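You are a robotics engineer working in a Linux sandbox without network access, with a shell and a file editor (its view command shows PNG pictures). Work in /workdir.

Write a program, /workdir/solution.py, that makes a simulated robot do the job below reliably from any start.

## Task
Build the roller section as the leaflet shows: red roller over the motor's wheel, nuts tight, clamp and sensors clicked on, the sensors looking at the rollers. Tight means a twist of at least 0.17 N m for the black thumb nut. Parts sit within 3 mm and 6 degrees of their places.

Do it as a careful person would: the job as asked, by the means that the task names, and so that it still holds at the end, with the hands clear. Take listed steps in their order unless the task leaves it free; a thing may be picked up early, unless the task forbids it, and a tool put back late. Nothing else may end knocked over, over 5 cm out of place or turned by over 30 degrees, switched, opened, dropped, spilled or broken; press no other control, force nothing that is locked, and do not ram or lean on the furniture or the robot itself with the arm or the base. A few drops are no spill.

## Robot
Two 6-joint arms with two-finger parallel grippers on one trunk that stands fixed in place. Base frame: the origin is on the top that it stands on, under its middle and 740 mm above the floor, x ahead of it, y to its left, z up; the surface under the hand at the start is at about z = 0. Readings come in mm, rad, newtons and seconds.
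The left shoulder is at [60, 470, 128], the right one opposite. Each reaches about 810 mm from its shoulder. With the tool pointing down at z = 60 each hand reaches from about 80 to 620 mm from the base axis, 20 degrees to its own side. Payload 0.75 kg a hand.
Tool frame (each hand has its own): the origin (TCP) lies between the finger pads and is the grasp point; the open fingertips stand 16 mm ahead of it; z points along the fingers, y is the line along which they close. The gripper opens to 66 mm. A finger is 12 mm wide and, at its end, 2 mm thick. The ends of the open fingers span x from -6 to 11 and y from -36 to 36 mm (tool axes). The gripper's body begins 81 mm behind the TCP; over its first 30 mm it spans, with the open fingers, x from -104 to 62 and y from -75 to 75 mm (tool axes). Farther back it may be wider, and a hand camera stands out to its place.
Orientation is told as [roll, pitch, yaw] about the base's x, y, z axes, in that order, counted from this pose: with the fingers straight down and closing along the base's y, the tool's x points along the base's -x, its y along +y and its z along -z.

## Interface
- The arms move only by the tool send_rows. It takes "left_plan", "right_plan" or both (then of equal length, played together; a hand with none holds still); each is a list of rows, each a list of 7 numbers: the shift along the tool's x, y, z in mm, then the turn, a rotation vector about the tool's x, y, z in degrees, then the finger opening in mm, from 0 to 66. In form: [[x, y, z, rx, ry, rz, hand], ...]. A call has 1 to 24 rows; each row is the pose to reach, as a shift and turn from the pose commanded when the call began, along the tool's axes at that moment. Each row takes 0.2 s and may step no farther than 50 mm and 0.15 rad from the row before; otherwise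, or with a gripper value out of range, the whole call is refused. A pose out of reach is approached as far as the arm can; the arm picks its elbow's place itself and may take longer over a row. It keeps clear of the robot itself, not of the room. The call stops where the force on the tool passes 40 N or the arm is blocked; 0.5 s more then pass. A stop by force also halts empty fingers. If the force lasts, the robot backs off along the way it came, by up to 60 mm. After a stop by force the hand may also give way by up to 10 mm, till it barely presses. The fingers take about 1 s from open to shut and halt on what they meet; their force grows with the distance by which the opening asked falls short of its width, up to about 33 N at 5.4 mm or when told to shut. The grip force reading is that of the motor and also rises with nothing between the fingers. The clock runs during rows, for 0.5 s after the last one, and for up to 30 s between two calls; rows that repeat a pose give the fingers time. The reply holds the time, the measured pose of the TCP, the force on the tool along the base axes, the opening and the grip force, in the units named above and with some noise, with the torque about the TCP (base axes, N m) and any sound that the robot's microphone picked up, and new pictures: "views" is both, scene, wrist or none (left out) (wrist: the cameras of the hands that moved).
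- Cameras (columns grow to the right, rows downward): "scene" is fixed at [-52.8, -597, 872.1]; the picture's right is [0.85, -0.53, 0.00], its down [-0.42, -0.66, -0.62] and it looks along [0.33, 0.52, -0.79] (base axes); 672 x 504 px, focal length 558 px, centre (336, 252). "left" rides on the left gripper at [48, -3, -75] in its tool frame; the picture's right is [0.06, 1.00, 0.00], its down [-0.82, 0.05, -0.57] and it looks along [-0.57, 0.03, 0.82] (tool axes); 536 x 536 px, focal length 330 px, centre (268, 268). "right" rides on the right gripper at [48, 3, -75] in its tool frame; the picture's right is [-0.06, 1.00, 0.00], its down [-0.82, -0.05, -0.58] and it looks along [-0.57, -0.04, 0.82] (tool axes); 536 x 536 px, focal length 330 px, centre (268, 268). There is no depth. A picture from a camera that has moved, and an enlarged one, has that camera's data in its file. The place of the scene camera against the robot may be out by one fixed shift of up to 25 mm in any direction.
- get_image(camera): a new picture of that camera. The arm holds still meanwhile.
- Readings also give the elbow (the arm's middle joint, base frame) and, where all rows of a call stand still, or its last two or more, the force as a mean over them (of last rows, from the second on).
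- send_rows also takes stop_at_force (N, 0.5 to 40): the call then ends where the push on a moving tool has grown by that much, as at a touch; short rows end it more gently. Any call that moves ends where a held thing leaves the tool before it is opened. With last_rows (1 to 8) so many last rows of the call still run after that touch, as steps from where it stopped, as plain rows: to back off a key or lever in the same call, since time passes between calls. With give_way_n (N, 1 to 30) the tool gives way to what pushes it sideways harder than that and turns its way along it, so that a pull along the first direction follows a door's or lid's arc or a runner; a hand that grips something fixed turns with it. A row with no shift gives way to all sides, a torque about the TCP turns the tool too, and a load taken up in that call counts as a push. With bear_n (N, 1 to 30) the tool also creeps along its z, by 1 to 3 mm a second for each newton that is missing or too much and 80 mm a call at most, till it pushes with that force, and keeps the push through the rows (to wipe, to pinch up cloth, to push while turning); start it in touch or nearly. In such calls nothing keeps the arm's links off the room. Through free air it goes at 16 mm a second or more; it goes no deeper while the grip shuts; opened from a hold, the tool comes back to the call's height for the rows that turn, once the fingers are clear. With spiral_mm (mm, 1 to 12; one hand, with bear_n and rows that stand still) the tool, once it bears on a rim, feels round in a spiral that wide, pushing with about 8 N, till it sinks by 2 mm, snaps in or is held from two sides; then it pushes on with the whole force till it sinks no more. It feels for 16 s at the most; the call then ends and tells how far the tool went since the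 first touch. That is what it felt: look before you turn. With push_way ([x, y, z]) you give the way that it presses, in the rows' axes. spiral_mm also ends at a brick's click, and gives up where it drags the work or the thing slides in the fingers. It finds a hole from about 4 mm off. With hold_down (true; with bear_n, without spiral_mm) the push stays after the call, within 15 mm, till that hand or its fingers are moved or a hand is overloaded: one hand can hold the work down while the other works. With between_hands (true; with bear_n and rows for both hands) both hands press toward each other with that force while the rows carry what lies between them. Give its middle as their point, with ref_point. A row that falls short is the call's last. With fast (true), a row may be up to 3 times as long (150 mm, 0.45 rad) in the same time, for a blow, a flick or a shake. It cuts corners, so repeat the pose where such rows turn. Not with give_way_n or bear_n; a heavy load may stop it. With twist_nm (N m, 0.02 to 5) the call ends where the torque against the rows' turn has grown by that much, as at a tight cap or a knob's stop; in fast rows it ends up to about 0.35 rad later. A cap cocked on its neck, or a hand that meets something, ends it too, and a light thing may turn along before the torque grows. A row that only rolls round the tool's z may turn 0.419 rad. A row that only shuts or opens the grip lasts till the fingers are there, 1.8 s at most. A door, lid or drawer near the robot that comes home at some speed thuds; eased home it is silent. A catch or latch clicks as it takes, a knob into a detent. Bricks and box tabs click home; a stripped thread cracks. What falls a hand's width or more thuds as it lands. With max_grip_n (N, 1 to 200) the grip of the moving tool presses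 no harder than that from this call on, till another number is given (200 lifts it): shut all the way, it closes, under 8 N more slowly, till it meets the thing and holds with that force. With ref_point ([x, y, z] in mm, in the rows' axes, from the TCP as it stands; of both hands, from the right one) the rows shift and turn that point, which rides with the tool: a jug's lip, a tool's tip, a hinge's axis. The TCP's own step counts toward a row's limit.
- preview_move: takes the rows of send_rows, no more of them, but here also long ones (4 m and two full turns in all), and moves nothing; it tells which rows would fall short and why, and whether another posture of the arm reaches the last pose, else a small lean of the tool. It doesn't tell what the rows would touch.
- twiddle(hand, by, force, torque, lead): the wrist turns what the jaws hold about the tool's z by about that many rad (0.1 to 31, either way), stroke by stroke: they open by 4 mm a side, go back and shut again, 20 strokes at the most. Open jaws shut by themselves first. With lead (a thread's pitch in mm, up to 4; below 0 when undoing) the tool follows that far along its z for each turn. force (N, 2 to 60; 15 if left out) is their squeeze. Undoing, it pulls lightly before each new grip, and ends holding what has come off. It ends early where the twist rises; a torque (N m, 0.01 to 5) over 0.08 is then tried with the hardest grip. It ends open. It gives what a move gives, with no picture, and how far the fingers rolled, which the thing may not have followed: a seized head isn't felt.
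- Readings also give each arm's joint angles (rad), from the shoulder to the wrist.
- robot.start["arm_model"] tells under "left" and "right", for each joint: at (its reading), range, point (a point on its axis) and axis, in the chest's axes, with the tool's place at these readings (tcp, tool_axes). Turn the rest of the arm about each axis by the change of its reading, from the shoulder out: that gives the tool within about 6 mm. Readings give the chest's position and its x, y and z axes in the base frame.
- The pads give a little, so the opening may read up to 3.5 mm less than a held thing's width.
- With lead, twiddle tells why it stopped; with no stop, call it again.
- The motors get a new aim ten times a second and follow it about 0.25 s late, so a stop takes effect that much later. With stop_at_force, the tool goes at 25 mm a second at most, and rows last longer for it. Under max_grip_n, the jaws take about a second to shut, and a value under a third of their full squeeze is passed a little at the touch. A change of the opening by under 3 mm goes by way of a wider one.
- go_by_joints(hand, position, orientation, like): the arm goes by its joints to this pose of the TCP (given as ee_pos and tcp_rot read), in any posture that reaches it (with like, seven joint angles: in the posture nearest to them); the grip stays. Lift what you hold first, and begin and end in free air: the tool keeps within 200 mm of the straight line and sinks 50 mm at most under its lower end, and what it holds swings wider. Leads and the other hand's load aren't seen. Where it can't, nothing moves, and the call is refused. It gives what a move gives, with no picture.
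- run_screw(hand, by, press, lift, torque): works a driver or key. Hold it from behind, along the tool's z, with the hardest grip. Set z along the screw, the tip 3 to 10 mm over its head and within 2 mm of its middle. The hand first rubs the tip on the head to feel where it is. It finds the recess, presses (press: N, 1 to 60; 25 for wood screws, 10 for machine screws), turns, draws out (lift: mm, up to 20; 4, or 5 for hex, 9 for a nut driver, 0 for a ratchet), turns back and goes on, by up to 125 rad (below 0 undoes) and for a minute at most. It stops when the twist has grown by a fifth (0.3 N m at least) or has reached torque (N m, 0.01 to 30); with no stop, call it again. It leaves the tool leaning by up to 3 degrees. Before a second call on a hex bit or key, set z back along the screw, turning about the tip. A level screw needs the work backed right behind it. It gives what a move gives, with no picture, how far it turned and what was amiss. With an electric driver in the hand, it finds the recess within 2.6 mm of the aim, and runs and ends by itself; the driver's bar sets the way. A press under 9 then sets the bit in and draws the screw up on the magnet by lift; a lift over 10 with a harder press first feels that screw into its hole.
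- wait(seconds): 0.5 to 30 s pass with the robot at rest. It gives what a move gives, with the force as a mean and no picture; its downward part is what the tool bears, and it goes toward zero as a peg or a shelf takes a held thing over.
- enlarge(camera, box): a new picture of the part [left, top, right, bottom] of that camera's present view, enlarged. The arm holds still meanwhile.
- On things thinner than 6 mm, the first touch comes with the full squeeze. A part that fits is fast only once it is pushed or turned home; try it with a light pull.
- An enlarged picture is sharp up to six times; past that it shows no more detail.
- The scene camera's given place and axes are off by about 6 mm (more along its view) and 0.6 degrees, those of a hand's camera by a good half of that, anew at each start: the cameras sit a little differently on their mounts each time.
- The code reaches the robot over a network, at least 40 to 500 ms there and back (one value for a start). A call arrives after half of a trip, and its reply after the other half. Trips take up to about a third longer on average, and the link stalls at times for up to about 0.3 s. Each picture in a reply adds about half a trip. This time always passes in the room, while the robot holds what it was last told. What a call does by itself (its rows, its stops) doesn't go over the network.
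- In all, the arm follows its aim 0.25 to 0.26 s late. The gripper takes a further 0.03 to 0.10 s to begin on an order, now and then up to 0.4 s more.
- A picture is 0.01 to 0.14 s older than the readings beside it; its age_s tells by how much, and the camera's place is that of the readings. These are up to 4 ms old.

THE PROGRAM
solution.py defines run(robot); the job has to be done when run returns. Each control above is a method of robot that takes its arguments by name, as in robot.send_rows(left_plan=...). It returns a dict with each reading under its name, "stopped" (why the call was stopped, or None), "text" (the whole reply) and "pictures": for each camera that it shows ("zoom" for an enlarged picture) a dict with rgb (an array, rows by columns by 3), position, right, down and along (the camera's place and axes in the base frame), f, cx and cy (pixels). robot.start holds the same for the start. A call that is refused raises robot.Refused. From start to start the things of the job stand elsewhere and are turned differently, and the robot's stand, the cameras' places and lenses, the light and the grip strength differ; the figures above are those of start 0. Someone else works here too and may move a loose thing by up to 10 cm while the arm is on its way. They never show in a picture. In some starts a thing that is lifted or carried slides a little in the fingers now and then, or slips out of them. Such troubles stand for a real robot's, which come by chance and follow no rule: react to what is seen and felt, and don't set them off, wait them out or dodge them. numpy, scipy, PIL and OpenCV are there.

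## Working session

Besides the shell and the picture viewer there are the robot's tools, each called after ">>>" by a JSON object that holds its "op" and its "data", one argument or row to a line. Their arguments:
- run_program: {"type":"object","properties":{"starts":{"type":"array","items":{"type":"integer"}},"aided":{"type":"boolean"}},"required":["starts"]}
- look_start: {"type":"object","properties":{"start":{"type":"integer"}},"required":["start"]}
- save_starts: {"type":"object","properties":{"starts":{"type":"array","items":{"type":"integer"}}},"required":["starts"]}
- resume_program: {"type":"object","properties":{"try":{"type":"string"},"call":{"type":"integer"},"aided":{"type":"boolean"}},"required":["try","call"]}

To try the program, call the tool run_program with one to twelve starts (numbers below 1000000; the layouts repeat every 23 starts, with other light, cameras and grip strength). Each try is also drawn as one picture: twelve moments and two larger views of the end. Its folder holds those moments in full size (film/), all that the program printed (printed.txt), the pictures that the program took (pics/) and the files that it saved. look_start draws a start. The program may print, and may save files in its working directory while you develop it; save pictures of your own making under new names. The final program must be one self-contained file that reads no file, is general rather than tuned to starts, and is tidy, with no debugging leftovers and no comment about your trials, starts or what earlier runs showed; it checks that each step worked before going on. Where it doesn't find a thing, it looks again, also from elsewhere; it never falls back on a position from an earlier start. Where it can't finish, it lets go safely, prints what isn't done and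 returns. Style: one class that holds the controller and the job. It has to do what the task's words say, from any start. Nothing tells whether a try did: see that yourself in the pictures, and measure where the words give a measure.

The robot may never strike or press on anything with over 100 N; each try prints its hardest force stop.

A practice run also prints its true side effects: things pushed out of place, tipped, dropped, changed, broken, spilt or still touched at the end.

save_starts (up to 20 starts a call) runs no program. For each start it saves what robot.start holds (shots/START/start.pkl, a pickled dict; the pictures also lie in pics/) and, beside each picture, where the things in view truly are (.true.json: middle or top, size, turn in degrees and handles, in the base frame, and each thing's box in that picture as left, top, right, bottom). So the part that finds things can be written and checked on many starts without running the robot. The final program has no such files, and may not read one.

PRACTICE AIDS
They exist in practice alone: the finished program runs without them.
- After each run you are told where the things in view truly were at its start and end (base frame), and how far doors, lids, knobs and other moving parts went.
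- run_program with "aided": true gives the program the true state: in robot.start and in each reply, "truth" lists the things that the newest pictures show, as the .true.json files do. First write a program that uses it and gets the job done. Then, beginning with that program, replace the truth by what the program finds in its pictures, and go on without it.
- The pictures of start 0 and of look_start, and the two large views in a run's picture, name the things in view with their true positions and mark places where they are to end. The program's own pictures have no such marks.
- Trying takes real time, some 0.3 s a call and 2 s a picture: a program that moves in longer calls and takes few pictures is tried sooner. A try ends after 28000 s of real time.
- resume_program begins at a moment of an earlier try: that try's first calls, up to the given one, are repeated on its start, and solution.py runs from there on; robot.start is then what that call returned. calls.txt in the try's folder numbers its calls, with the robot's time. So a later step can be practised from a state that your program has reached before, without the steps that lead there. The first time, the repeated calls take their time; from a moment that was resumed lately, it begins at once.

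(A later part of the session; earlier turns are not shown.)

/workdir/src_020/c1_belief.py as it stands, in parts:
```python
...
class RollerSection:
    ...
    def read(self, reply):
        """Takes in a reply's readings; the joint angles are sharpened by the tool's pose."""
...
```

```bash
cd /workdir/src; cat hook.py build.py experiments.py; cat ../dev/tools.py; cat ../dev/plan_test.py; cat ../dev/st.py; cat ../dev/v.py
```

```text
import pickle, time, traceback, sys, copy
from PIL import Image
np.set_printoptions(suppress=True, linewidth=200, precision=2)
LOG = dict(drive=[], meas=[], pics=[], calls=[])
_f = open('dev.txt', 'w')
def say(*a):
    print(*a, file=_f, flush=True)
def s6(v): return '[' + ' '.join('%.2f' % x for x in v[:3]) + ' | ' + ' '.join('%.2f' % x for x in np.degrees(v[3:])) + ']'
class Spy:
    def __init__(s, robot): s._r = robot; s.start = robot.start; s.Refused = robot.Refused; s.n = 0; s.t = 0; s.raw = []
    def __getattr__(s, name):
        f = getattr(s._r, name)
        def g(**k):
            s.n += 1
            r = f(**k)
            s.t = r.get('t', s.t)
            for p in r.get('pictures', {}).values(): s.raw.append({a: b for a, b in p.items() if a != 'rgb'}); s.raw[-1]['n'] = s.n
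            LOG['calls'].append((s.n, name, k, {a: b for a, b in r.items() if a not in ('pictures', 'truth')}))
            t = r.get('text', '')
            extra = [l for l in t.split('\n') if l and 'joints allow' not in l and 'stops so far' not in l and not l.startswith(('t:', 'left_', 'right_', 'chest', 'picture', 'Picture'))]
            if (r.get('stopped') or extra): say('   #%d %s:' % (s.n, name), r.get('stopped'), ' / '.join(extra)[:400])
            return r
        return g
class Dev(RollerSection):
    def look(s, arm):
        p = super().look(arm)
        p.n = s.robot.n
        return p
    def measure(s, arm, pictures, node, *a, **k):
        f = super().measure(arm, pictures, node, *a, **k)
        name = 'fingers' if node is arm.tool else 'plate' if node is s.plate else node.name
        ns = [getattr(pictures, 'n', 0)]
        rec = dict(n=ns, side=arm.side, name=name, T=f.T, guess=f.T @ inv(step(f.move)), S=f.S, cov=f.cov, support=f.support, count=f.count, q=arm.q.copy(), width=arm.width,
                   camera=s.where(arm.camera), mount=arm.camera.T.copy(), held=arm.held.name if arm.held else None, taken=False, wide=np.any(f.more),
                   things=[(p.name, s.where(p), p.parent is s.plate, p is node) for p in s.parts if p.known], plate=s.where(s.plate))
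        f.rec = rec; LOG['meas'].append(rec)
        say('   pic', ns, arm.side[0], name, 'sup %.2f n %d' % (f.support, f.count), 'move', s6(f.move), 'sd', s6(np.sqrt(np.diag(f.cov))), 'sw %.1f' % getattr(f, 'swell', 0), 'wide' if np.any(f.more) else '')
        return f
    def accept(s, f):
        f.rec['taken'] = True
        super().accept(f)
    def drive(s, arm, path, free=True):
        q0, drag = arm.q.copy(), arm.drag.copy()
        try: super().drive(arm, path, free)
        finally: LOG['drive'].append(dict(n=s.robot.n, side=arm.side, q0=q0, path=np.array(path), q=arm.q.copy(), drag=drag, free=free, held=arm.held.name if arm.held else None))
    def servo(s, arm, goal, *a, **k):
        n, m0 = s.robot.n, between(s.where(arm.tool), goal)
        ok = super().servo(arm, goal, *a, **k)
        say('   #%d servo' % s.robot.n, s.robot.n - n, 'calls from', s6(m0), 'to', s6(between(s.where(arm.tool), goal)))
        return ok
    def mount(s, *a, **k):
        state = {a: b for a, b in vars(s).items() if a not in ('robot', 'reply')}
        first = not os.path.exists('state_%d.pkl' % s.done)
        if first: pickle.dump(state, open('state_%d.pkl' % s.done, 'wb'))
        say('==== step' if first else '==== again', s.done, a[0], 'call', s.robot.n)
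        try: super().mount(*a, **k)
        except Exception as e:
            say('  !!! mount', type(e).__name__, e); print('[%d %s]' % (s.done, e)); raise
    def set_fingers(s, arm, opening):
        super().set_fingers(arm, opening)
        if not (arm.held and arm.held.parent is s.plate): say('   #%d fingers' % s.robot.n, opening, '->', arm.width, s.reply[arm.side + '_finger_force'])
    def roll(s, arm, angle, force=0.0):
        t = super().roll(arm, angle, force)
        if angle > 0: say('   #%d roll %.2f twist %.2f' % (s.robot.n, angle, t), 'tool', s6(six(inv(s.where(s.plate)) @ s.where(arm.tool)))[:22], 'w', arm.width)
        return t
    def sight(s, arm, guides):
        super().sight(arm, guides)
        say('   held in plate', s6(six(inv(s.where(s.plate)) @ s.where(arm.held))), 'F', s.reply[arm.side + '_ft_force'], 'w', arm.width)
    def pick(s, way):
        say('#%d t=%.0f cpu=%.0f pick' % (s.robot.n, s.robot.t, time.process_time()), way.arm.side, way.part.name, 'cost %.2f' % way.cost, s6(between(pose(turn=TOOL_DOWN), way.part.T @ way.turn @ way.grasp.T)), 'w', way.grasp.width, 'at', way.part.T[:3, 3], 'RELAY' if way.spot is not None else '')
        ok = super().pick(way)
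        say('   picked', ok)
        return ok
def _wrap(name):
    f = getattr(RollerSection, name)
    def g(s, *a, **k):
        words = [getattr(x, 'side', None) or getattr(x, 'name', None) or (x if isinstance(x, (str, int, float)) else '') for x in a]
        say('#%d t=%.0f cpu=%.0f %s' % (s.robot.n, s.robot.t, time.process_time(), name), *words)
        try: return f(s, *a, **k)
        except RuntimeError as e:
            say('  !! %s: %s' % (name, e)); raise
    setattr(Dev, name, g)
for _n in ('find_plate', 'calibrate', 'survey', 'insert', 'set_down', 'release', 'press', 'tighten', 'inspect', 'search', 'relays', 'recover', 'start_afresh', 'dip', 'fetch', 'push_home', 'withdraw'):
    if hasattr(RollerSection, _n): _wrap(_n)
exec(open('/workdir/src/experiments.py').read())
def run(robot):
    spy = Spy(robot)
    if len(DEV) > 1 and DEV[1].endswith('.pkl'):
        job = Dev.__new__(Dev); vars(job).update(pickle.load(open(DEV.pop(1), 'rb'))); job.robot = spy
        for p in job.parts: p.kind = KINDS[p.name]
        job.plate.kind = PLATE; job.reply = robot.start
    else: job = Dev(spy)
    try:
        globals()[DEV[0]](job, *DEV[1:]) if DEV else job.build()
    except Exception:
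        say(traceback.format_exc()); print(traceback.format_exc()[-300:])
    finally:
        for a in job.arms: say(a.side, 'errors', np.degrees(a.wrist.errors[:6]), a.wrist.errors[6:12] * 100, np.degrees(a.wrist.errors[12:]), 'mount', s6(six(inv(a.mount) @ a.camera.T)), 'drag', (a.drag.T * 1000).round(1).tolist())
        say('plate', s6(six(job.plate.T)))
        for p in job.parts: say(p.name, p.known, s6(six(job.where(p))), 'mounted ' + s6(six(inv(p.seat) @ p.T)) if p.seat is not None else '')
        say('calls', spy.n, 't', spy.t, 'cpu', time.process_time())
        LOG['raw'] = spy.raw; LOG['chains'] = {a.side: vars(a.chain) for a in job.arms}; LOG['mounts'] = {a.side: a.mount for a in job.arms}
        pickle.dump(LOG, open('log.pkl', 'wb'))
import sys
parts=['a_geometry.py','ab_models.py','b_vision.py','bb_spot.py','c1_belief.py','c2_move.py','c3_find.py','c4_job.py']
import os
src=''.join(open('/workdir/src/'+p).read() for p in parts if os.path.exists('/workdir/src/'+p))
open('/workdir/dev/sol.py','w').write(src)
if len(sys.argv)>1:
    mode=sys.argv[1]
    if mode=='final': open('/workdir/solution.py','w').write(src)
    else: open('/workdir/solution.py','w').write("import os\nos.environ['OMP_NUM_THREADS']='1';os.environ['OPENBLAS_NUM_THREADS']='1'\n"+src+'\n\nDEV='+repr(sys.argv[2:])+'\n'+open('/workdir/src/hook.py').read())
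def steps(job, *which):
    if not job.plate.known:
        job.prepare(); job.attempt(job.find_plate)
        for arm in job.arms: job.attempt(job.calibrate, arm)
        job.attempt(job.survey)
    for k in [k for w in which for k in range(int(w.split('-')[0]), int(w.split('-')[-1]) + 1)]:
        job.done = k
        name, seat, carriers = STEPS[k]
        if any(p.seat is None for p in job.parts if p.name in carriers): continue
        try: job.attempt(job.mount, *STEPS[k]); print(k, end=' ')
        except RuntimeError as e:
            say('FAILED', k, e); print('[%d FAILED]' % k, end=' '); job.attempt(job.recover)
    job.attempt(job.withdraw)
    job.done += 1
    pickle.dump({a: b for a, b in vars(job).items() if a not in ('robot', 'reply')}, open('state_%d.pkl' % job.done, 'wb'))
import os; os.environ['OMP_NUM_THREADS']='1'; os.environ['OPENBLAS_NUM_THREADS']='1'
from sol import *
import pickle,time,glob,json,sys
from PIL import Image, ImageDraw
np.set_printoptions(suppress=True,linewidth=200,precision=2)
def overlay(pic,items,others=(),scale=1,rot=True,text=None):
    im=Image.fromarray(np.clip(pic.soft,0,255).astype(np.uint8)).resize(tuple(int(x) for x in pic.size*scale),Image.BICUBIC); d=ImageDraw.Draw(im)
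    for k,(m,T) in enumerate(items):
        e=visible_edges(pic,m,T,list(others)+[it for j,it in enumerate(items) if j!=k],gap=4)
        for u,v in e.uv*scale: d.rectangle([u-.5,v-.5,u+.5,v+.5],fill=[(255,255,0),(0,255,255),(255,128,0)][k%3])
    if rot: im=im.rotate(180)
    if text: ImageDraw.Draw(im).text((3,3),text,fill=(255,255,255))
    return im
def mont(ims,cols,out='/tmp/a.png',size=None):
    if size: ims=[i.resize((size,int(size*i.height/i.width)),Image.LANCZOS) for i in ims]
    w=max(i.width for i in ims);h=max(i.height for i in ims)
    M=Image.new('RGB',(cols*w,h*((len(ims)+cols-1)//cols)))
    for k,im in enumerate(ims): M.paste(im,((k%cols)*w,(k//cols)*h))
    M.save(out)
def readT(r,h): return pose(r[h+'_ee_pos'],Rotation.from_euler('xyz',r[h+'_tcp_rot']).as_matrix()@TOOL_DOWN)
def start(s): return pickle.load(open(f'/workdir/shots/{s}/start.pkl','rb'))

class Run:
    def __init__(s, name):
        s.dir='/workdir/runs/'+name; s.log=pickle.load(open(s.dir+'/log.pkl','rb'))
        files=sorted(f for f in glob.glob(s.dir+'/pics/*.png') if not os.path.basename(f).startswith('000')); files.sort(key=lambda f:int(os.path.basename(f).split('_')[0]))
        s.raw={r['n']:r for r in s.log['raw']}
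        s.files=dict(zip(sorted(s.raw),files)); s.meas=s.log['meas']
        if len(files)!=len(s.raw): print('mismatch',len(files),len(s.raw))
    def pic(s,n):
        r=dict(s.raw[n]); r['rgb']=np.array(Image.open(s.files[n]).convert('RGB')); p=as_picture(r); p.rgb=r['rgb']; return p
    def im(s,n,rot=True):
        im=Image.open(s.files[n]).convert('RGB'); im=im.rotate(180) if rot else im
        ImageDraw.Draw(im).text((3,3),str(n),fill=(255,255,0)); return im
NAMES={'gear motor':'motor','pink side frame':'pink frame','green side frame':'green frame','red drive roller':'red roller','steel roller':'steel roller','guide rail':'rail','end stop':'stop','motor clamp':'clamp','black thumb nut':'nut','end sensor':'sensor'}
def truth(s):
    T={}
    for f in glob.glob(f'/workdir/shots/{s%23}/pics/*.true.json'):
        for t in json.load(open(f))['things']: T[(t['name'],tuple(t['centre']))]=t
    out=[]
    for t in T.values():
        if t['name'] not in NAMES: continue
        n=NAMES[t['name']]; k=KINDS[n]; c=k.model.corners; mid=(c.min(0)+c.max(0))/2
        out.append((n,flat(t['centre'][0],t['centre'][1],k.rests[0],t['yaw'])@pose((-mid[0],-mid[1],0))))
    return out
def show(r,n,names=None,scale=1,last=True):
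    """overlay of accepted (or last) fits in picture n"""
    p=r.pic(n); ms={}
    for m in r.meas:
        if m['n'][0]==n and m['name']!='fingers' and (names is None or m['name'] in names):
            key=(m['name'],tuple((m['guess'][:3,3]/20).round()))
            if m['taken'] or key not in ms or not ms[key]['taken']: ms[key]=m
    ms=list(ms.values())
    if not ms: return r.im(n)
    items=[((PLATE if m['name']=='plate' else KINDS[m['name']]).model,m['T']) for m in ms]
    m=ms[0]; view=inv(m['camera'])
    oth=[(fingers(round(m['width']*2)/2),inv(m['mount']))]+[(KINDS[a].model,view@T) for a,T,mo,me in m['things'] if not any(length((view@T)[:3,3]-x['guess'][:3,3])<12 for x in ms)]
    return overlay(p,items,oth,scale,text=str(n)+' '+' '.join('%s %.2f'%(m['name'],m['support']) for m in ms))

COLS=[(230,50,50),(40,170,40),(50,80,240),(230,160,0),(170,50,200),(0,180,180),(0,0,0),(130,130,130)]
def plot(series,title='',size=(780,230),ylim=None,dots=False):
    im=Image.new('RGB',size,'white'); d=ImageDraw.Draw(im); W,H=size
    X=np.concatenate([np.asarray(x,float) for x,y in series]); Y=np.concatenate([np.asarray(y,float) for x,y in series])
    x0,x1=X.min(),X.max()+1e-9; y0,y1=ylim or (Y.min(),Y.max()+1e-9)
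    fx=lambda x:35+(np.asarray(x)-x0)/(x1-x0)*(W-45); fy=lambda y:H-14-(np.asarray(y)-y0)/(y1-y0)*(H-28)
    for v in np.linspace(y0,y1,5): d.line([35,fy(v),W-10,fy(v)],fill=(215,215,215)); d.text((2,fy(v)-5),'%.3g'%v,fill=0)
    for v in np.linspace(x0,x1,6): d.text((fx(v)-12,H-12),'%.4g'%v,fill=0)
    for k,(x,y) in enumerate(series):
        P=list(zip(fx(x),fy(y)))
        if dots:
            for u,v in P: d.ellipse([u-1,v-1,u+1,v+1],fill=COLS[k%8])
        else: d.line(P,fill=COLS[k%8])
    d.text((40,1),title,fill=0); return im
from tools import *
class R: pass
only=[a for a in sys.argv[1:] if not a.isdigit()]
for s in [int(a) for a in sys.argv[1:] if a.isdigit()]:
    r=R(); r.start=start(s); job=RollerSection(r)
    job.plate.known=True; job.plate.T=flat(308,40,16,-90)
    for n,T in truth(s):
        p=[p for p in job.parts if p.name==n and not p.known][0]; job.lay(p,T)
    for name,seat,car in STEPS:
        if not job.loose(name): continue
        t0=time.time(); S=job.plate.T@seat
        if only and not any(o in name for o in only):
            p=job.loose(name)[0]; p.parent=job.plate; p.T=seat; continue
        try: w=job.choose(job.loose(name),S)
        except RuntimeError as e: print(s,e); continue
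        T=w.part.T@w.turn@w.grasp.T; U=(S if w.spot is None else w.spot)@w.grasp.T; q=job.reaches(w.arm,T)
        print(s,name,'%s cost %.1f w %d pick tilt %.0f gap %.0f q %s place tilt %.0f q %s'%(w.arm.side[0],w.cost,w.grasp.width,np.degrees(np.arccos(-T[2,2]-1e-9)),job.foot_gap(w.arm,q,w.grasp.width+PLAY),q[[1,2,5]],np.degrees(np.arccos(-U[2,2]-1e-9)),job.reaches(w.arm,U)[[1,2,5]]),'' if w.spot is None else 'RELAY %s %d'%(w.spot[:2,3],yaw_of(w.spot)),'%.1fs'%(time.time()-t0))
        w.part.parent=job.plate; w.part.T=seat
"""per step: calls, insertion attempts (servo count), errors"""
import re,sys,glob
for d in sorted(glob.glob('/workdir/runs/%s*'%sys.argv[1])):
    t=open(d+'/dev.txt').read(); parts=re.split(r'==== step ',t)[1:]; out=[]
    for p in parts:
        k=p.split()[0]; ins=p.split(' insert ')[1:]
        tries=[len(re.findall(r'servo[^\n]*\n#\d+ t=\d+ cpu=\d+ dip \w+ \d',i.split(' pick ')[0])) for i in ins]
        out.append('%s:%s%s%s'%(k,'+'.join(map(str,tries)),'R'*len(re.findall(r' set_down ',p)),'!'*p.count('!!')))
    m=re.search(r'calls (\d+) t ([\d.]+)',t)
    print(d.split('/')[-1],' '.join(out),m.groups() if m else '')
    if len(sys.argv)>2:
        for p in parts:
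            for l in p.split('\n'):
                if '!!' in l or 'reach' in l or 'stopped' in l or 'Traceback' in l or 'thud' in l or 'pop' in l: print('     ',p.split()[0],l.strip()[:150])
"""v.py RUN cols scale n n ... [box=l,t,r,b] [raw] [names=a,b]"""
from tools import *
r=Run(sys.argv[1]); cols=int(sys.argv[2]); sc=float(sys.argv[3])
opt=dict(a.split('=') for a in sys.argv[4:] if '=' in a); ims=[]
for a in sys.argv[4:]:
    if '=' in a: continue
    raw=a.endswith('r'); n=int(a.rstrip('r')); n=min(r.files,key=lambda k:abs(k-n))
    if raw: im=Image.open(r.files[n]).convert('RGB').rotate(180).resize((int(536*sc),)*2,Image.BICUBIC)
    else: im=show(r,n,opt['names'].split(',') if 'names' in opt else None,max(1,int(sc))).resize((int(536*sc),)*2,Image.BICUBIC)
    if 'box' in opt: im=im.crop([int(float(x)*sc) for x in opt['box'].split(',')])
    if 'gain' in opt: im=im.point(lambda v:int(255*(v/255)**float(opt['gain'])))
    ImageDraw.Draw(im).text((3,13),str(n),fill=(255,255,0)); ims.append(im)
mont(ims,cols)
```

View /workdir/start0/pics/000_scene.png

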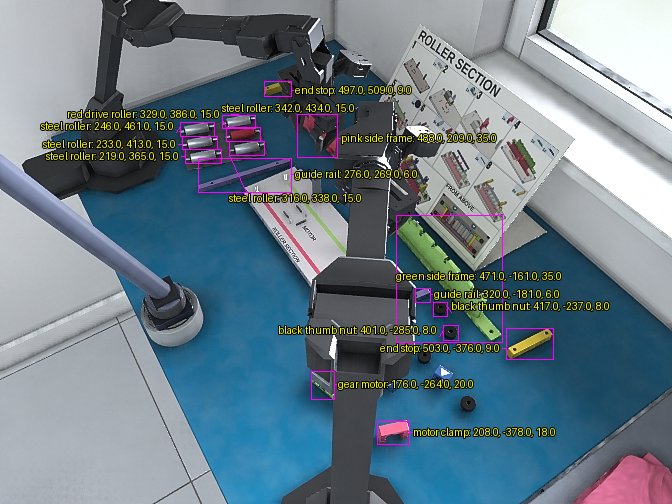

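```bash
cd /workdir; ls runs | tail -30; ls runs/020_start43; df -h . | tail -1; cd dev; python st.py 020; grep -n "steel roller" ../runs/020_start43/dev.txt | head -40
```

```text
011_start0
011_start1
012_start0
013_start0
014_start0
014_start2
014_start3
014_start4
015_start2
016_start2
017_start0
017_start11
017_start12
017_start13
017_start3
017_start8
018_start0
019_start12
020_start26
020_start31
020_start32
020_start33
020_start34
020_start35
020_start36
020_start37
020_start39
020_start40
020_start43
020_start45
calls.txt
dev.txt
film
film.png
log.pkl
pics
printed.txt
solution.py
state_0.pkl
state_1.pkl
state_10.pkl
state_11.pkl
state_12.pkl
state_13.pkl
state_14.pkl
state_15.pkl
state_16.pkl
state_17.pkl
state_18.pkl
state_19.pkl
state_2.pkl
state_20.pkl
state_3.pkl
state_4.pkl
state_5.pkl
state_6.pkl
state_7.pkl
state_8.pkl
state_9.pkl
/dev/vda        252G  6.9G   75G   9% /
020_start26 0:0+13+4RR!!!! 1:1R 2:3 3:2 4:1 5:1 6:1R 7:2R 8:1 9:1 10:1 11:1 12:1 13:1 14:1 15:1 16:1 17:1 18:1 19:1R ('1653', '2781.1')
020_start31 0:12R 1:1R 2:1 3:1 4:1 5:1 6:1R 7:1R 8:2!! 9:1 10:!!!!!!!!!! 11:!!!!!!!!!! 12:!!!!!!!!!! 13:1 14:1 15:1 16:!!!!!!!!!! 17:1 18:1 19:1R ('1465', '2928.9')
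020_start32 0:13+13+13+0+13RRRRR!!!!!!!!!! 1:1 2:1 3:1 4:1 5:1 6:0+1RR!! 7:1R 8:1 9:1 10:0+1!! 11:1 12:1 13:1 14:2 15:1 16:1 17:1R 18:1 19:1R ('2350', '4170.8')
020_start33 0:7R 1:!!!!!!!!!! 2:3 3:1 4:1 5:1 6:1R 7:1R 8:1 9:1 10:1 11:1 12:1 13:1 14:3 15:1 16:1 17:1R 18:1 19:1R ('1517', '2611.2')
020_start34 0:1R 1:1R 2:1 3:1 4:1 5:1 6:1R 7:1R 8:1 9:1 10:1 11:1 12:1 13:1 14:1 15:1 16:1 17:1 18:1 19:1R ('1319', '2781.8')
020_start35 0:13+13+13+13+13RRRRRR!!!!!!!!!! 1:1 2:1 3:1 4:1 5:1 6:1R 7:1R 8:1 9:1 10:1 11:1 12:1 13:1 14:1 15:1 16:1 17:RRRRRRR!!!!!!!!!!!!! 18:1 19:1R ('2508', '4272.6')
020_start36 0:1R 1:1R 2:2 3:1 4:1 5:1 6:1R 7:1R 8:1 9:1 10:1 11:1 12:1 13:2 14:1 15:13+13+13+13+13RRRRR!!!!!!!!!! 16:1 17:1 18:1 19:1R ('2543', '4175.1')
020_start37 0:6R 1:1R 2:1 3:1 4:1 5:1 6:1R 7:1R 8:2 9:1 10:1 11:1 12:1 13:1 14:1 15:1 16:1 17:1 18:1 19:1R ('1434', '2605.5')
020_start39 0:1R 1:1R 2:1 3:1 4:1 5:1 6:1R 7:1R 8:0+1!! 9:1 10:1 11:0+1!! 12:1!!!! 13:1 14:1 15:1 16:1 17:1 18:2 19:1R ('1403', '2655.4')
020_start40 0:13+13+13+13+13RRRRRR!!!!!!!!!! 1:1 2:1 3:1 4:1 5:1 6:1R 7:1R 8:1 9:1 10:0+1R!!!! 11:0+0+0RRR!!!!!!!!!! 12:0+0+0+0RRRR!!!!!!!!!! 13:1 14:1 15:1 16:1 17:1 18:1 19:1R ('2414', '4451.4')
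020_start43 0:1R 1:1R 2:2 3:1 4:1 5:1 6:1R 7:1R 8:1 9:1 10:2 11:!!!!!!!!!! 12:!!!!!!!!!! 13:1 14:2 15:1 16:!!!!!!!!!! 17:1 18:1 19:1R ('1935', '4085.7')
020_start45 0:12R 1:1 2:1 3:1 4:1 5:1 6:1R 7:1R 8:1 9:2 10:1 11:!!!!!!!!!! 12:!!!!!!!!!! 13:1 14:1 15:1 16:1 17:1 18:1 19:1R ('1538', '2641.4')
30:   pic [44] r steel roller sup 0.27 n 31 move [2.77 5.19 0.45 | 0.05 -0.06 0.56] sd [0.80 0.86 1.03 | 0.26 0.27 0.94] sw -0.1 
31:   pic [44] r steel roller sup 0.07 n 30 move [-3.12 3.16 -0.09 | 0.01 0.03 -2.69] sd [0.85 0.95 1.04 | 0.26 0.27 1.15] sw 0.1 
37:   pic [46] r steel roller sup 0.37 n 32 move [-7.47 -2.05 -0.46 | 0.03 0.08 -13.58] sd [0.74 0.37 1.05 | 0.28 0.27 0.73] sw -0.0 
41:   pic [48] r steel roller sup 0.34 n 40 move [1.28 0.73 0.01 | -0.00 -0.00 -0.87] sd [0.80 0.41 1.07 | 0.28 0.27 0.57] sw 0.6 
42:   pic [48] r steel roller sup 0.27 n 50 move [7.18 -0.19 -0.53 | -0.01 -0.08 -0.40] sd [0.80 0.33 1.10 | 0.28 0.27 0.63] sw 0.1 
50:   pic [55] l steel roller sup 0.41 n 36 move [-1.57 5.48 -0.33 | 0.05 0.03 7.69] sd [0.24 0.63 1.03 | 0.27 0.28 0.47] sw -0.3 
51:   pic [55] l steel roller sup 0.42 n 36 move [-4.88 1.43 0.63 | 0.11 0.08 8.45] sd [0.23 0.61 0.95 | 0.25 0.28 0.38] sw 0.3 
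54:   pic [57] l steel roller sup 0.04 n 33 move [1.30 0.41 -0.02 | 0.00 -0.01 1.20] sd [0.52 2.52 0.92 | 0.28 0.27 0.91] sw 0.0 
55:   pic [57] l steel roller sup 0.49 n 53 move [-0.44 -0.22 0.68 | -0.03 0.01 0.70] sd [0.14 0.14 0.76 | 0.27 0.27 0.35] sw 0.1 
56:   pic [57] l steel roller sup 0.05 n 39 move [0.26 -4.64 0.20 | -0.03 -0.01 2.61] sd [0.58 0.72 0.91 | 0.27 0.27 1.37] sw 0.1 
57:   pic [57] l steel roller sup 0.59 n 52 move [0.24 -0.06 0.67 | -0.02 -0.04 0.01] sd [0.29 0.14 0.82 | 0.27 0.27 0.31] sw 0.4 
58:   pic [57] l steel roller sup 0.49 n 55 move [0.78 -0.28 0.91 | -0.06 -0.00 1.94] sd [0.14 0.13 0.76 | 0.27 0.27 0.32] sw 0.2 
59:   pic [57] l steel roller sup 0.78 n 52 move [1.49 0.59 0.18 | 0.01 -0.01 1.95] sd [0.09 0.13 0.74 | 0.27 0.27 0.23] sw -0.9 
62:   pic [59] l steel roller sup 0.05 n 25 move [0.93 4.55 -0.70 | 0.08 -0.01 1.50] sd [0.86 1.75 1.20 | 0.27 0.28 2.38] sw -0.2 
63:   pic [59] l steel roller sup 0.45 n 42 move [-10.64 1.84 0.25 | 0.01 0.07 0.01] sd [0.14 0.46 1.01 | 0.28 0.28 0.47] sw 1.2 
64:   pic [59] l steel roller sup 0.04 n 26 move [-0.65 2.31 -0.34 | 0.04 0.01 2.09] sd [0.87 2.66 1.25 | 0.27 0.28 2.07] sw 0.0 
65:   pic [59] l steel roller sup 0.39 n 33 move [1.18 -0.56 0.51 | -0.07 -0.02 0.45] sd [0.30 0.33 0.97 | 0.27 0.28 0.55] sw -0.0 
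66:   pic [59] l steel roller sup 0.01 n 18 move [0.00 -0.77 0.12 | -0.01 -0.00 -0.40] sd [1.42 2.92 1.26 | 0.27 0.28 3.34] sw 0.0 
68:   pic [61] l steel roller sup 0.09 n 36 move [0.14 1.86 -0.18 | 0.04 0.01 -1.06] sd [0.42 0.75 1.03 | 0.28 0.28 0.61] sw -0.0 
69:   pic [61] l steel roller sup 0.27 n 55 move [-14.29 -1.29 -0.10 | -0.01 0.11 0.37] sd [0.18 0.44 0.92 | 0.29 0.28 0.37] sw 0.2 
70:   pic [61] l steel roller sup 0.37 n 17 move [-0.17 4.04 -1.55 | 0.13 -0.01 -2.72] sd [0.80 2.69 1.49 | 0.26 0.28 1.12] sw 0.2 
71:   pic [61] l steel roller sup 0.23 n 18 move [-0.11 -4.60 1.75 | -0.16 0.00 5.16] sd [0.74 2.57 1.48 | 0.26 0.28 1.20] sw -1.1 
72:   pic [61] l steel roller sup 0.28 n 54 move [-12.84 -0.35 -0.03 | -0.01 0.10 1.71] sd [0.18 0.33 0.91 | 0.29 0.28 0.39] sw 0.3 
73:   pic [61] l steel roller sup 0.70 n 50 move [-0.44 -0.39 0.01 | 0.03 0.00 2.11] sd [0.15 0.16 0.80 | 0.28 0.28 0.22] sw -0.5 
74:   pic [63] l steel roller sup 0.02 n 34 move [-2.91 0.03 0.09 | -0.00 0.03 -1.56] sd [0.67 3.90 1.17 | 0.30 0.27 1.94] sw 0.1 
75:   pic [63] l steel roller sup 0.03 n 34 move [-2.98 0.06 0.05 | 0.00 0.03 0.67] sd [0.63 4.01 1.15 | 0.30 0.28 1.17] sw -0.0 
76:   pic [63] l steel roller sup 0.49 n 63 move [-0.64 -0.57 1.64 | 0.17 0.02 -0.13] sd [0.16 0.15 0.81 | 0.28 0.28 0.28] sw -0.3 
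77:   pic [63] l steel roller sup 0.01 n 25 move [1.59 -0.28 0.02 | -0.00 -0.01 0.74] sd [1.41 1.67 1.10 | 0.30 0.28 3.86] sw -0.0 
78:   pic [63] l steel roller sup 0.52 n 43 move [-0.33 -0.56 0.31 | -0.06 0.00 0.19] sd [0.12 0.28 0.90 | 0.29 0.28 0.34] sw 0.5 
79:   pic [63] l steel roller sup 0.32 n 62 move [9.70 -0.87 -0.37 | -0.05 -0.08 0.28] sd [0.13 0.25 0.92 | 0.29 0.28 0.31] sw -0.1 
80:   pic [65] l steel roller sup 0.05 n 48 move [1.31 -1.09 0.03 | -0.01 -0.01 1.78] sd [0.48 0.54 0.81 | 0.28 0.27 1.26] sw 0.0 
81:   pic [65] l steel roller sup 0.01 n 56 move [0.74 0.10 0.05 | -0.00 -0.01 0.77] sd [0.52 0.60 0.83 | 0.28 0.27 1.25] sw 0.2 
82:   pic [72] l steel roller sup 0.04 n 13 move [2.38 0.74 -0.38 | 0.03 -0.02 -2.95] sd [1.24 2.64 1.40 | 0.25 0.27 2.08] sw 0.3 
83:   pic [72] l steel roller sup 0.10 n 7 move [-2.55 0.34 0.01 | 0.01 0.02 2.79] sd [2.21 2.60 1.38 | 0.25 0.27 4.35] sw 0.2 
85:   pic [74] l steel roller sup 0.24 n 18 move [1.78 3.91 -0.52 | 0.05 -0.04 2.49] sd [1.08 1.30 1.21 | 0.27 0.27 1.07] sw 0.6 
86:   pic [74] l steel roller sup 0.33 n 16 move [3.28 4.21 -0.77 | 0.05 -0.07 1.81] sd [1.06 1.31 1.20 | 0.26 0.27 0.96] sw -0.2 
87:   pic [77] l steel roller sup 0.01 n 53 move [-2.66 0.57 0.04 | 0.00 0.02 0.59] sd [0.57 0.96 0.85 | 0.27 0.27 1.25] sw -0.0 
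88:   pic [77] l steel roller sup 0.01 n 59 move [-1.24 2.58 -0.05 | 0.02 0.01 -0.84] sd [0.72 0.54 0.81 | 0.27 0.27 1.56] sw -0.1 
89:   pic [80] r steel roller sup 0.41 n 20 move [1.75 -0.28 -0.92 | 0.07 -0.04 -0.63] sd [0.66 2.84 1.47 | 0.25 0.28 1.00] sw -1.6 
90:   pic [80] r steel roller sup 0.25 n 20 move [1.76 2.41 -0.94 | 0.06 -0.04 -1.48] sd [0.65 2.63 1.50 | 0.25 0.28 1.08] sw 0.7 
```

```bash
cd /workdir/dev; python v.py 020_start43 3 1 57r 61r 63r 57 61 63
```

```text
(no output)
```

View /tmp/a.png

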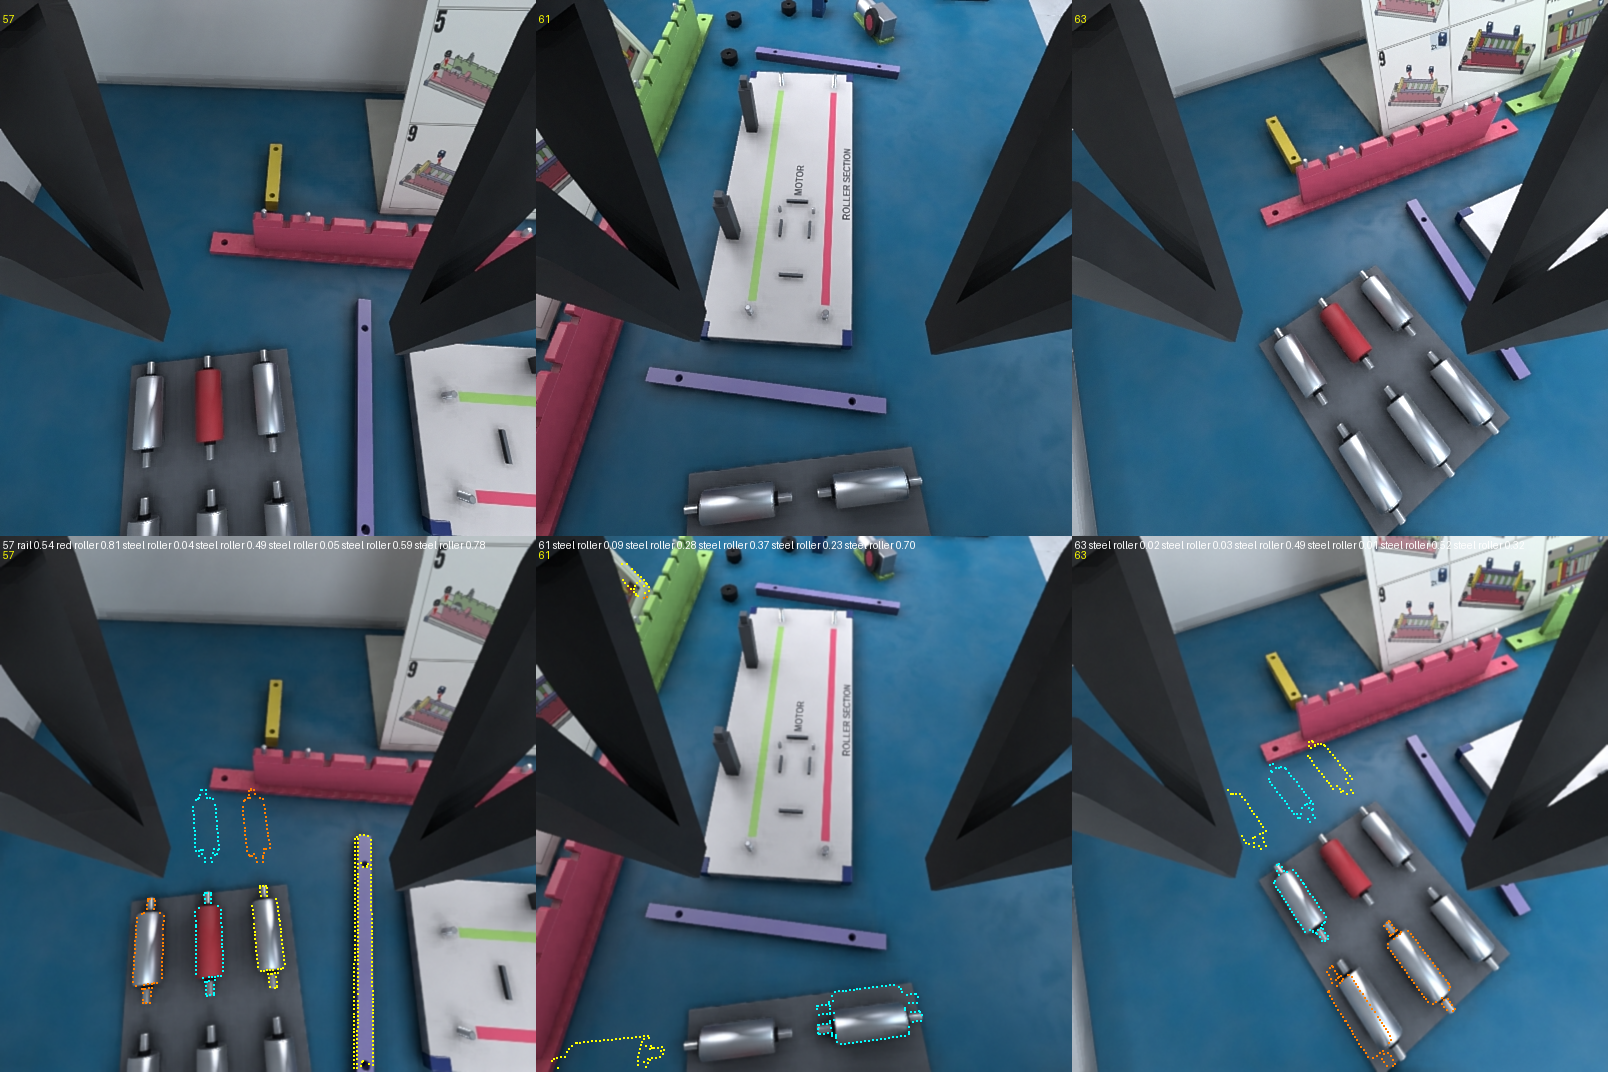

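```bash
cd /workdir/dev; python v.py 020_start43 2 3 63r 63 box=180,250,450,536; cp /tmp/a.png /tmp/b.png; grep -n "pic \[\(899\|90[0-9]\|91[0-4]\)\]" ../runs/020_start43/dev.txt | awk '$6=="steel" && $9>0.25' | cut -c1-150 | head -20
```

```text
(no output)
```

View /tmp/b.png

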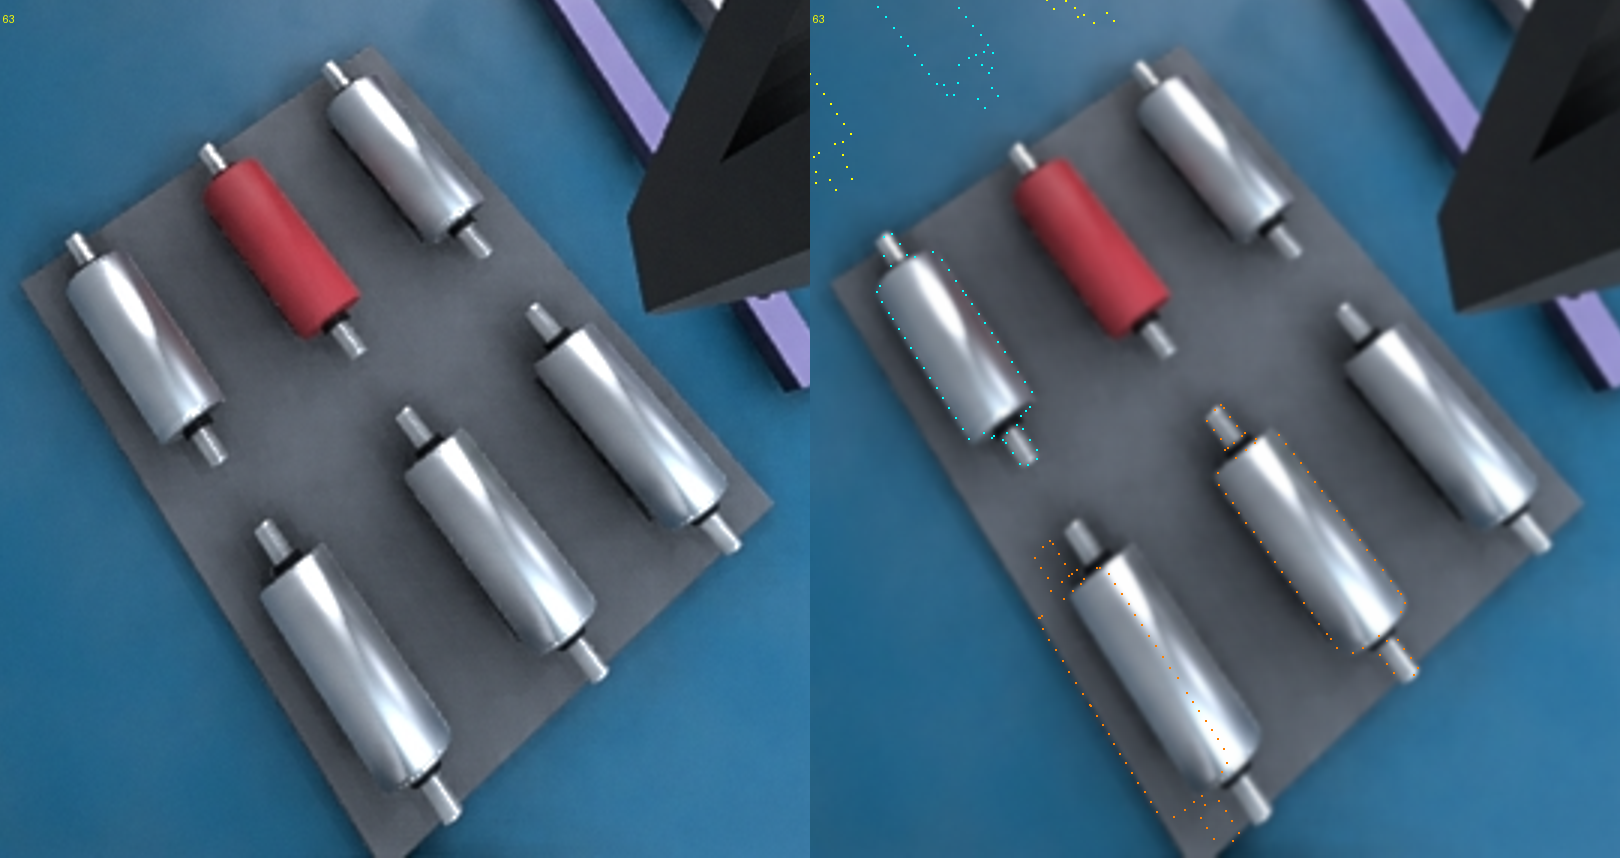

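```bash
cd /workdir/dev; cat > t60.py <<'E'
import re,glob,sys
for d in sorted(glob.glob('/workdir/runs/%s*'%sys.argv[1])):
    t=open(d+'/dev.txt').read()
    for p in t.split(' tighten ')[1:]:
        p=p.split(' release ')[0]
        R=[(float(a),float(b)) for a,b in re.findall(r'roll ([\d.]+) twist ([-\d.]+)',p)]
        big=[b for a,b in R if a>1]; small=[b for a,b in R if a<1]
        print(d[-2:],p[0],'n',len(big),'max free big %.2f small %.2f'%(max(big[:-1]),max(small[:-1])),'med %.2f %.2f'%(sorted(big)[len(big)//2],sorted(small)[len(small)//2]),'last',[b for a,b in R[-4:]])
E
python t60.py 020; grep -n -A60 "==== step 7 " ../runs/020_start43/dev.txt >/dev/null; awk '/==== step 7 /,/==== step 8 /' ../runs/020_start43/dev.txt | grep -A40 " tighten " | cut -c1-170
```

```text
26 r n 24 max free big 0.14 small 0.15 med 0.08 0.08 last [0.05, -0.01, 0.38, 0.44]
26 r n 24 max free big 0.14 small 0.14 med 0.05 0.06 last [0.08, 0.06, 0.41, 0.44]
26 l n 24 max free big 0.16 small 0.10 med 0.07 0.06 last [0.07, 0.06, 0.79, 0.48]
26 l n 24 max free big 0.16 small 0.13 med 0.06 0.07 last [0.07, 0.07, 0.1, 0.38]
31 r n 24 max free big 0.15 small 0.14 med 0.08 0.08 last [0.02, 0.07, 0.47, 0.39]
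31 r n 24 max free big 0.16 small 0.19 med 0.11 0.08 last [0.08, 0.04, 0.48, 0.35]
31 l n 24 max free big 0.13 small 0.13 med 0.07 0.06 last [0.02, 0.02, 0.22, 0.24]
31 l n 24 max free big 0.15 small 0.08 med 0.08 0.04 last [-0.02, 0.08, 0.19, 0.26]
32 r n 24 max free big 0.14 small 0.20 med 0.09 0.07 last [0.12, 0.35, 0.2, 0.38]
32 r n 24 max free big 0.15 small 0.16 med 0.07 0.07 last [0.15, 0.12, 0.26, 0.28]
32 l n 23 max free big 0.17 small 0.11 med 0.06 0.04 last [0.06, 0.07, 0.38, 0.49]
32 l n 24 max free big 0.15 small 0.20 med 0.09 0.15 last [0.12, 0.13, 0.97, 0.55]
33 r n 24 max free big 0.15 small 0.10 med 0.09 0.04 last [0.04, 0.08, 0.52, 0.41]
33 r n 24 max free big 0.15 small 0.15 med 0.07 0.07 last [0.0, 0.06, 0.47, 0.43]
33 l n 24 max free big 0.12 small 0.11 med 0.09 0.04 last [0.1, 0.1, 0.34, 0.33]
33 l n 24 max free big 0.14 small 0.21 med 0.07 0.11 last [0.04, 0.12, 0.36, 0.39]
34 r n 24 max free big 0.13 small 0.15 med 0.08 0.10 last [0.08, 0.04, 0.59, 0.4]
34 r n 24 max free big 0.16 small 0.13 med 0.08 0.08 last [0.16, 0.13, 0.51, 0.46]
34 l n 24 max free big 0.15 small 0.17 med 0.09 0.09 last [0.05, 0.08, 0.17, 0.28]
34 l n 25 max free big 0.19 small 0.19 med 0.09 0.08 last [0.14, 0.17, 0.34, 0.43]
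35 r n 24 max free big 0.13 small 0.13 med 0.06 0.06 last [0.05, 0.05, 0.65, 0.52]
35 r n 24 max free big 0.14 small 0.11 med 0.07 0.06 last [0.03, 0.05, 0.6, 0.51]
35 l n 24 max free big 0.12 small 0.13 med 0.06 0.08 last [0.06, 0.12, 0.61, 0.52]
35 l n 24 max free big 0.12 small 0.12 med 0.06 0.08 last [0.06, 0.06, 0.34, 0.34]
36 r n 24 max free big 0.16 small 0.11 med 0.08 0.06 last [0.05, 0.04, 0.57, 0.5]
36 r n 24 max free big 0.13 small 0.13 med 0.06 0.05 last [0.08, 0.13, 0.64, 0.32]
36 l n 24 max free big 0.14 small 0.17 med 0.09 0.10 last [0.03, 0.06, 0.61, 0.52]
36 l n 24 max free big 0.16 small 0.13 med 0.11 0.01 last [0.08, 0.13, 0.63, 0.53]
37 r n 26 max free big 0.21 small 0.18 med 0.07 0.06 last [0.18, 0.18, 0.15, 0.33]
37 r n 24 max free big 0.12 small 0.16 med 0.08 0.11 last [0.12, 0.12, 0.43, 0.32]
37 l n 24 max free big 0.17 small 0.13 med 0.10 0.08 last [0.1, 0.09, 0.38, 0.41]
37 l n 24 max free big 0.19 small 0.11 med 0.08 0.04 last [0.12, 0.06, 0.35, 0.35]
39 r n 24 max free big 0.12 small 0.12 med 0.07 0.08 last [0.09, 0.1, 0.42, 0.4]
39 r n 24 max free big 0.16 small 0.12 med 0.08 0.04 last [0.05, 0.06, 0.35, 0.24]
39 l n 24 max free big 0.17 small 0.18 med 0.08 0.12 last [0.04, 0.17, 0.34, 0.53]
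39 l n 25 max free big 0.14 small 0.10 med 0.08 0.03 last [0.03, 0.01, 0.27, 0.26]
40 r n 24 max free big 0.10 small 0.09 med 0.06 0.06 last [0.1, 0.06, 0.44, 0.46]
40 r n 24 max free big 0.14 small 0.08 med 0.07 0.04 last [0.07, 0.06, 0.47, 0.37]
40 l n 24 max free big 0.17 small 0.15 med 0.08 0.08 last [0.08, 0.07, 0.47, 0.55]
40 l n 24 max free big 0.14 small 0.17 med 0.10 0.07 last [0.12, 0.02, 0.5, 0.57]
43 r n 24 max free big 0.17 small 0.15 med 0.07 0.05 last [0.12, 0.15, 0.61, 0.5]
43 r n 24 max free big 0.12 small 0.18 med 0.07 0.06 last [0.05, 0.04, 0.47, 0.41]
43 l n 24 max free big 0.13 small 0.15 med 0.08 0.08 last [0.09, 0.05, 0.39, 0.46]
43 l n 6 max free big 0.17 small 0.10 med 0.10 0.06 last [0.1, 0.06, 0.24, 0.27]
45 r n 24 max free big 0.17 small 0.11 med 0.09 0.06 last [0.05, 0.04, 0.5, 0.47]
45 r n 24 max free big 0.15 small 0.14 med 0.07 0.07 last [0.03, 0.14, 0.59, 0.51]
45 l n 24 max free big 0.16 small 0.18 med 0.06 0.10 last [-0.04, 0.05, 0.48, 0.42]
45 l n 24 max free big 0.12 small 0.14 med 0.07 0.08 last [0.08, 0.09, 0.48, 0.43]
#856 t=1476 cpu=124 tighten left nut
   #861 roll 0.06 twist 0.02 tool [-159.22 -34.81 29.57  w 23.2
   #862 roll 1.55 twist 0.03 tool [-158.83 -37.18 29.10  w 23.2
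   #867 roll 0.06 twist 0.02 tool [-159.24 -35.12 29.92  w 23.2
   #868 roll 1.55 twist 0.09 tool [-159.12 -37.04 29.76  w 23.1
   #873 roll 0.06 twist 0.05 tool [-158.69 -34.99 29.99  w 23.4
   #874 roll 1.55 twist 0.07 tool [-158.72 -37.40 29.76  w 23.4
   #879 roll 0.06 twist 0.10 tool [-159.62 -35.63 29.92  w 23.4
   #880 roll 1.55 twist 0.17 tool [-159.40 -36.58 29.73  w 23.4
   #884 roll 0.06 twist 0.09 tool [-160.05 -36.26 29.87  w 23.1
   #885 roll 1.55 twist 0.10 tool [-160.12 -35.89 29.70  w 23.1
   #890 roll 0.06 twist 0.06 tool [-158.00 -34.18 29.67  w 23.3
   #891 roll 1.55 twist 0.24 tool [-157.94 -38.06 29.61  w 23.3
   #892 roll 0.06 twist 0.27 tool [-158.05 -37.98 29.70  w 23.3
#892 t=1524 cpu=124 release left
   #893 fingers 34.0 -> 34.3 0.0
#894 t=1528 cpu=124 inspect left nut
   pic [896] l plate sup 0.86 n 79 move [0.36 -1.60 -0.16 | -0.12 -0.03 -0.17] sd [0.13 0.26 0.52 | 0.15 0.15 0.09] sw 2.6 
   pic [896] l nut sup 0.80 n 50 move [-1.26 0.43 1.32 | -0.82 -1.07 -1.26] sd [0.24 0.16 0.59 | 0.79 0.68 1.44] sw 2.8 
   pic [896] l nut sup 0.80 n 52 move [0.10 0.31 7.57 | -1.09 2.36 -1.51] sd [0.33 0.18 0.99 | 0.85 0.72 1.26] sw -0.3 wide
==== step 8 steel roller call 896
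```

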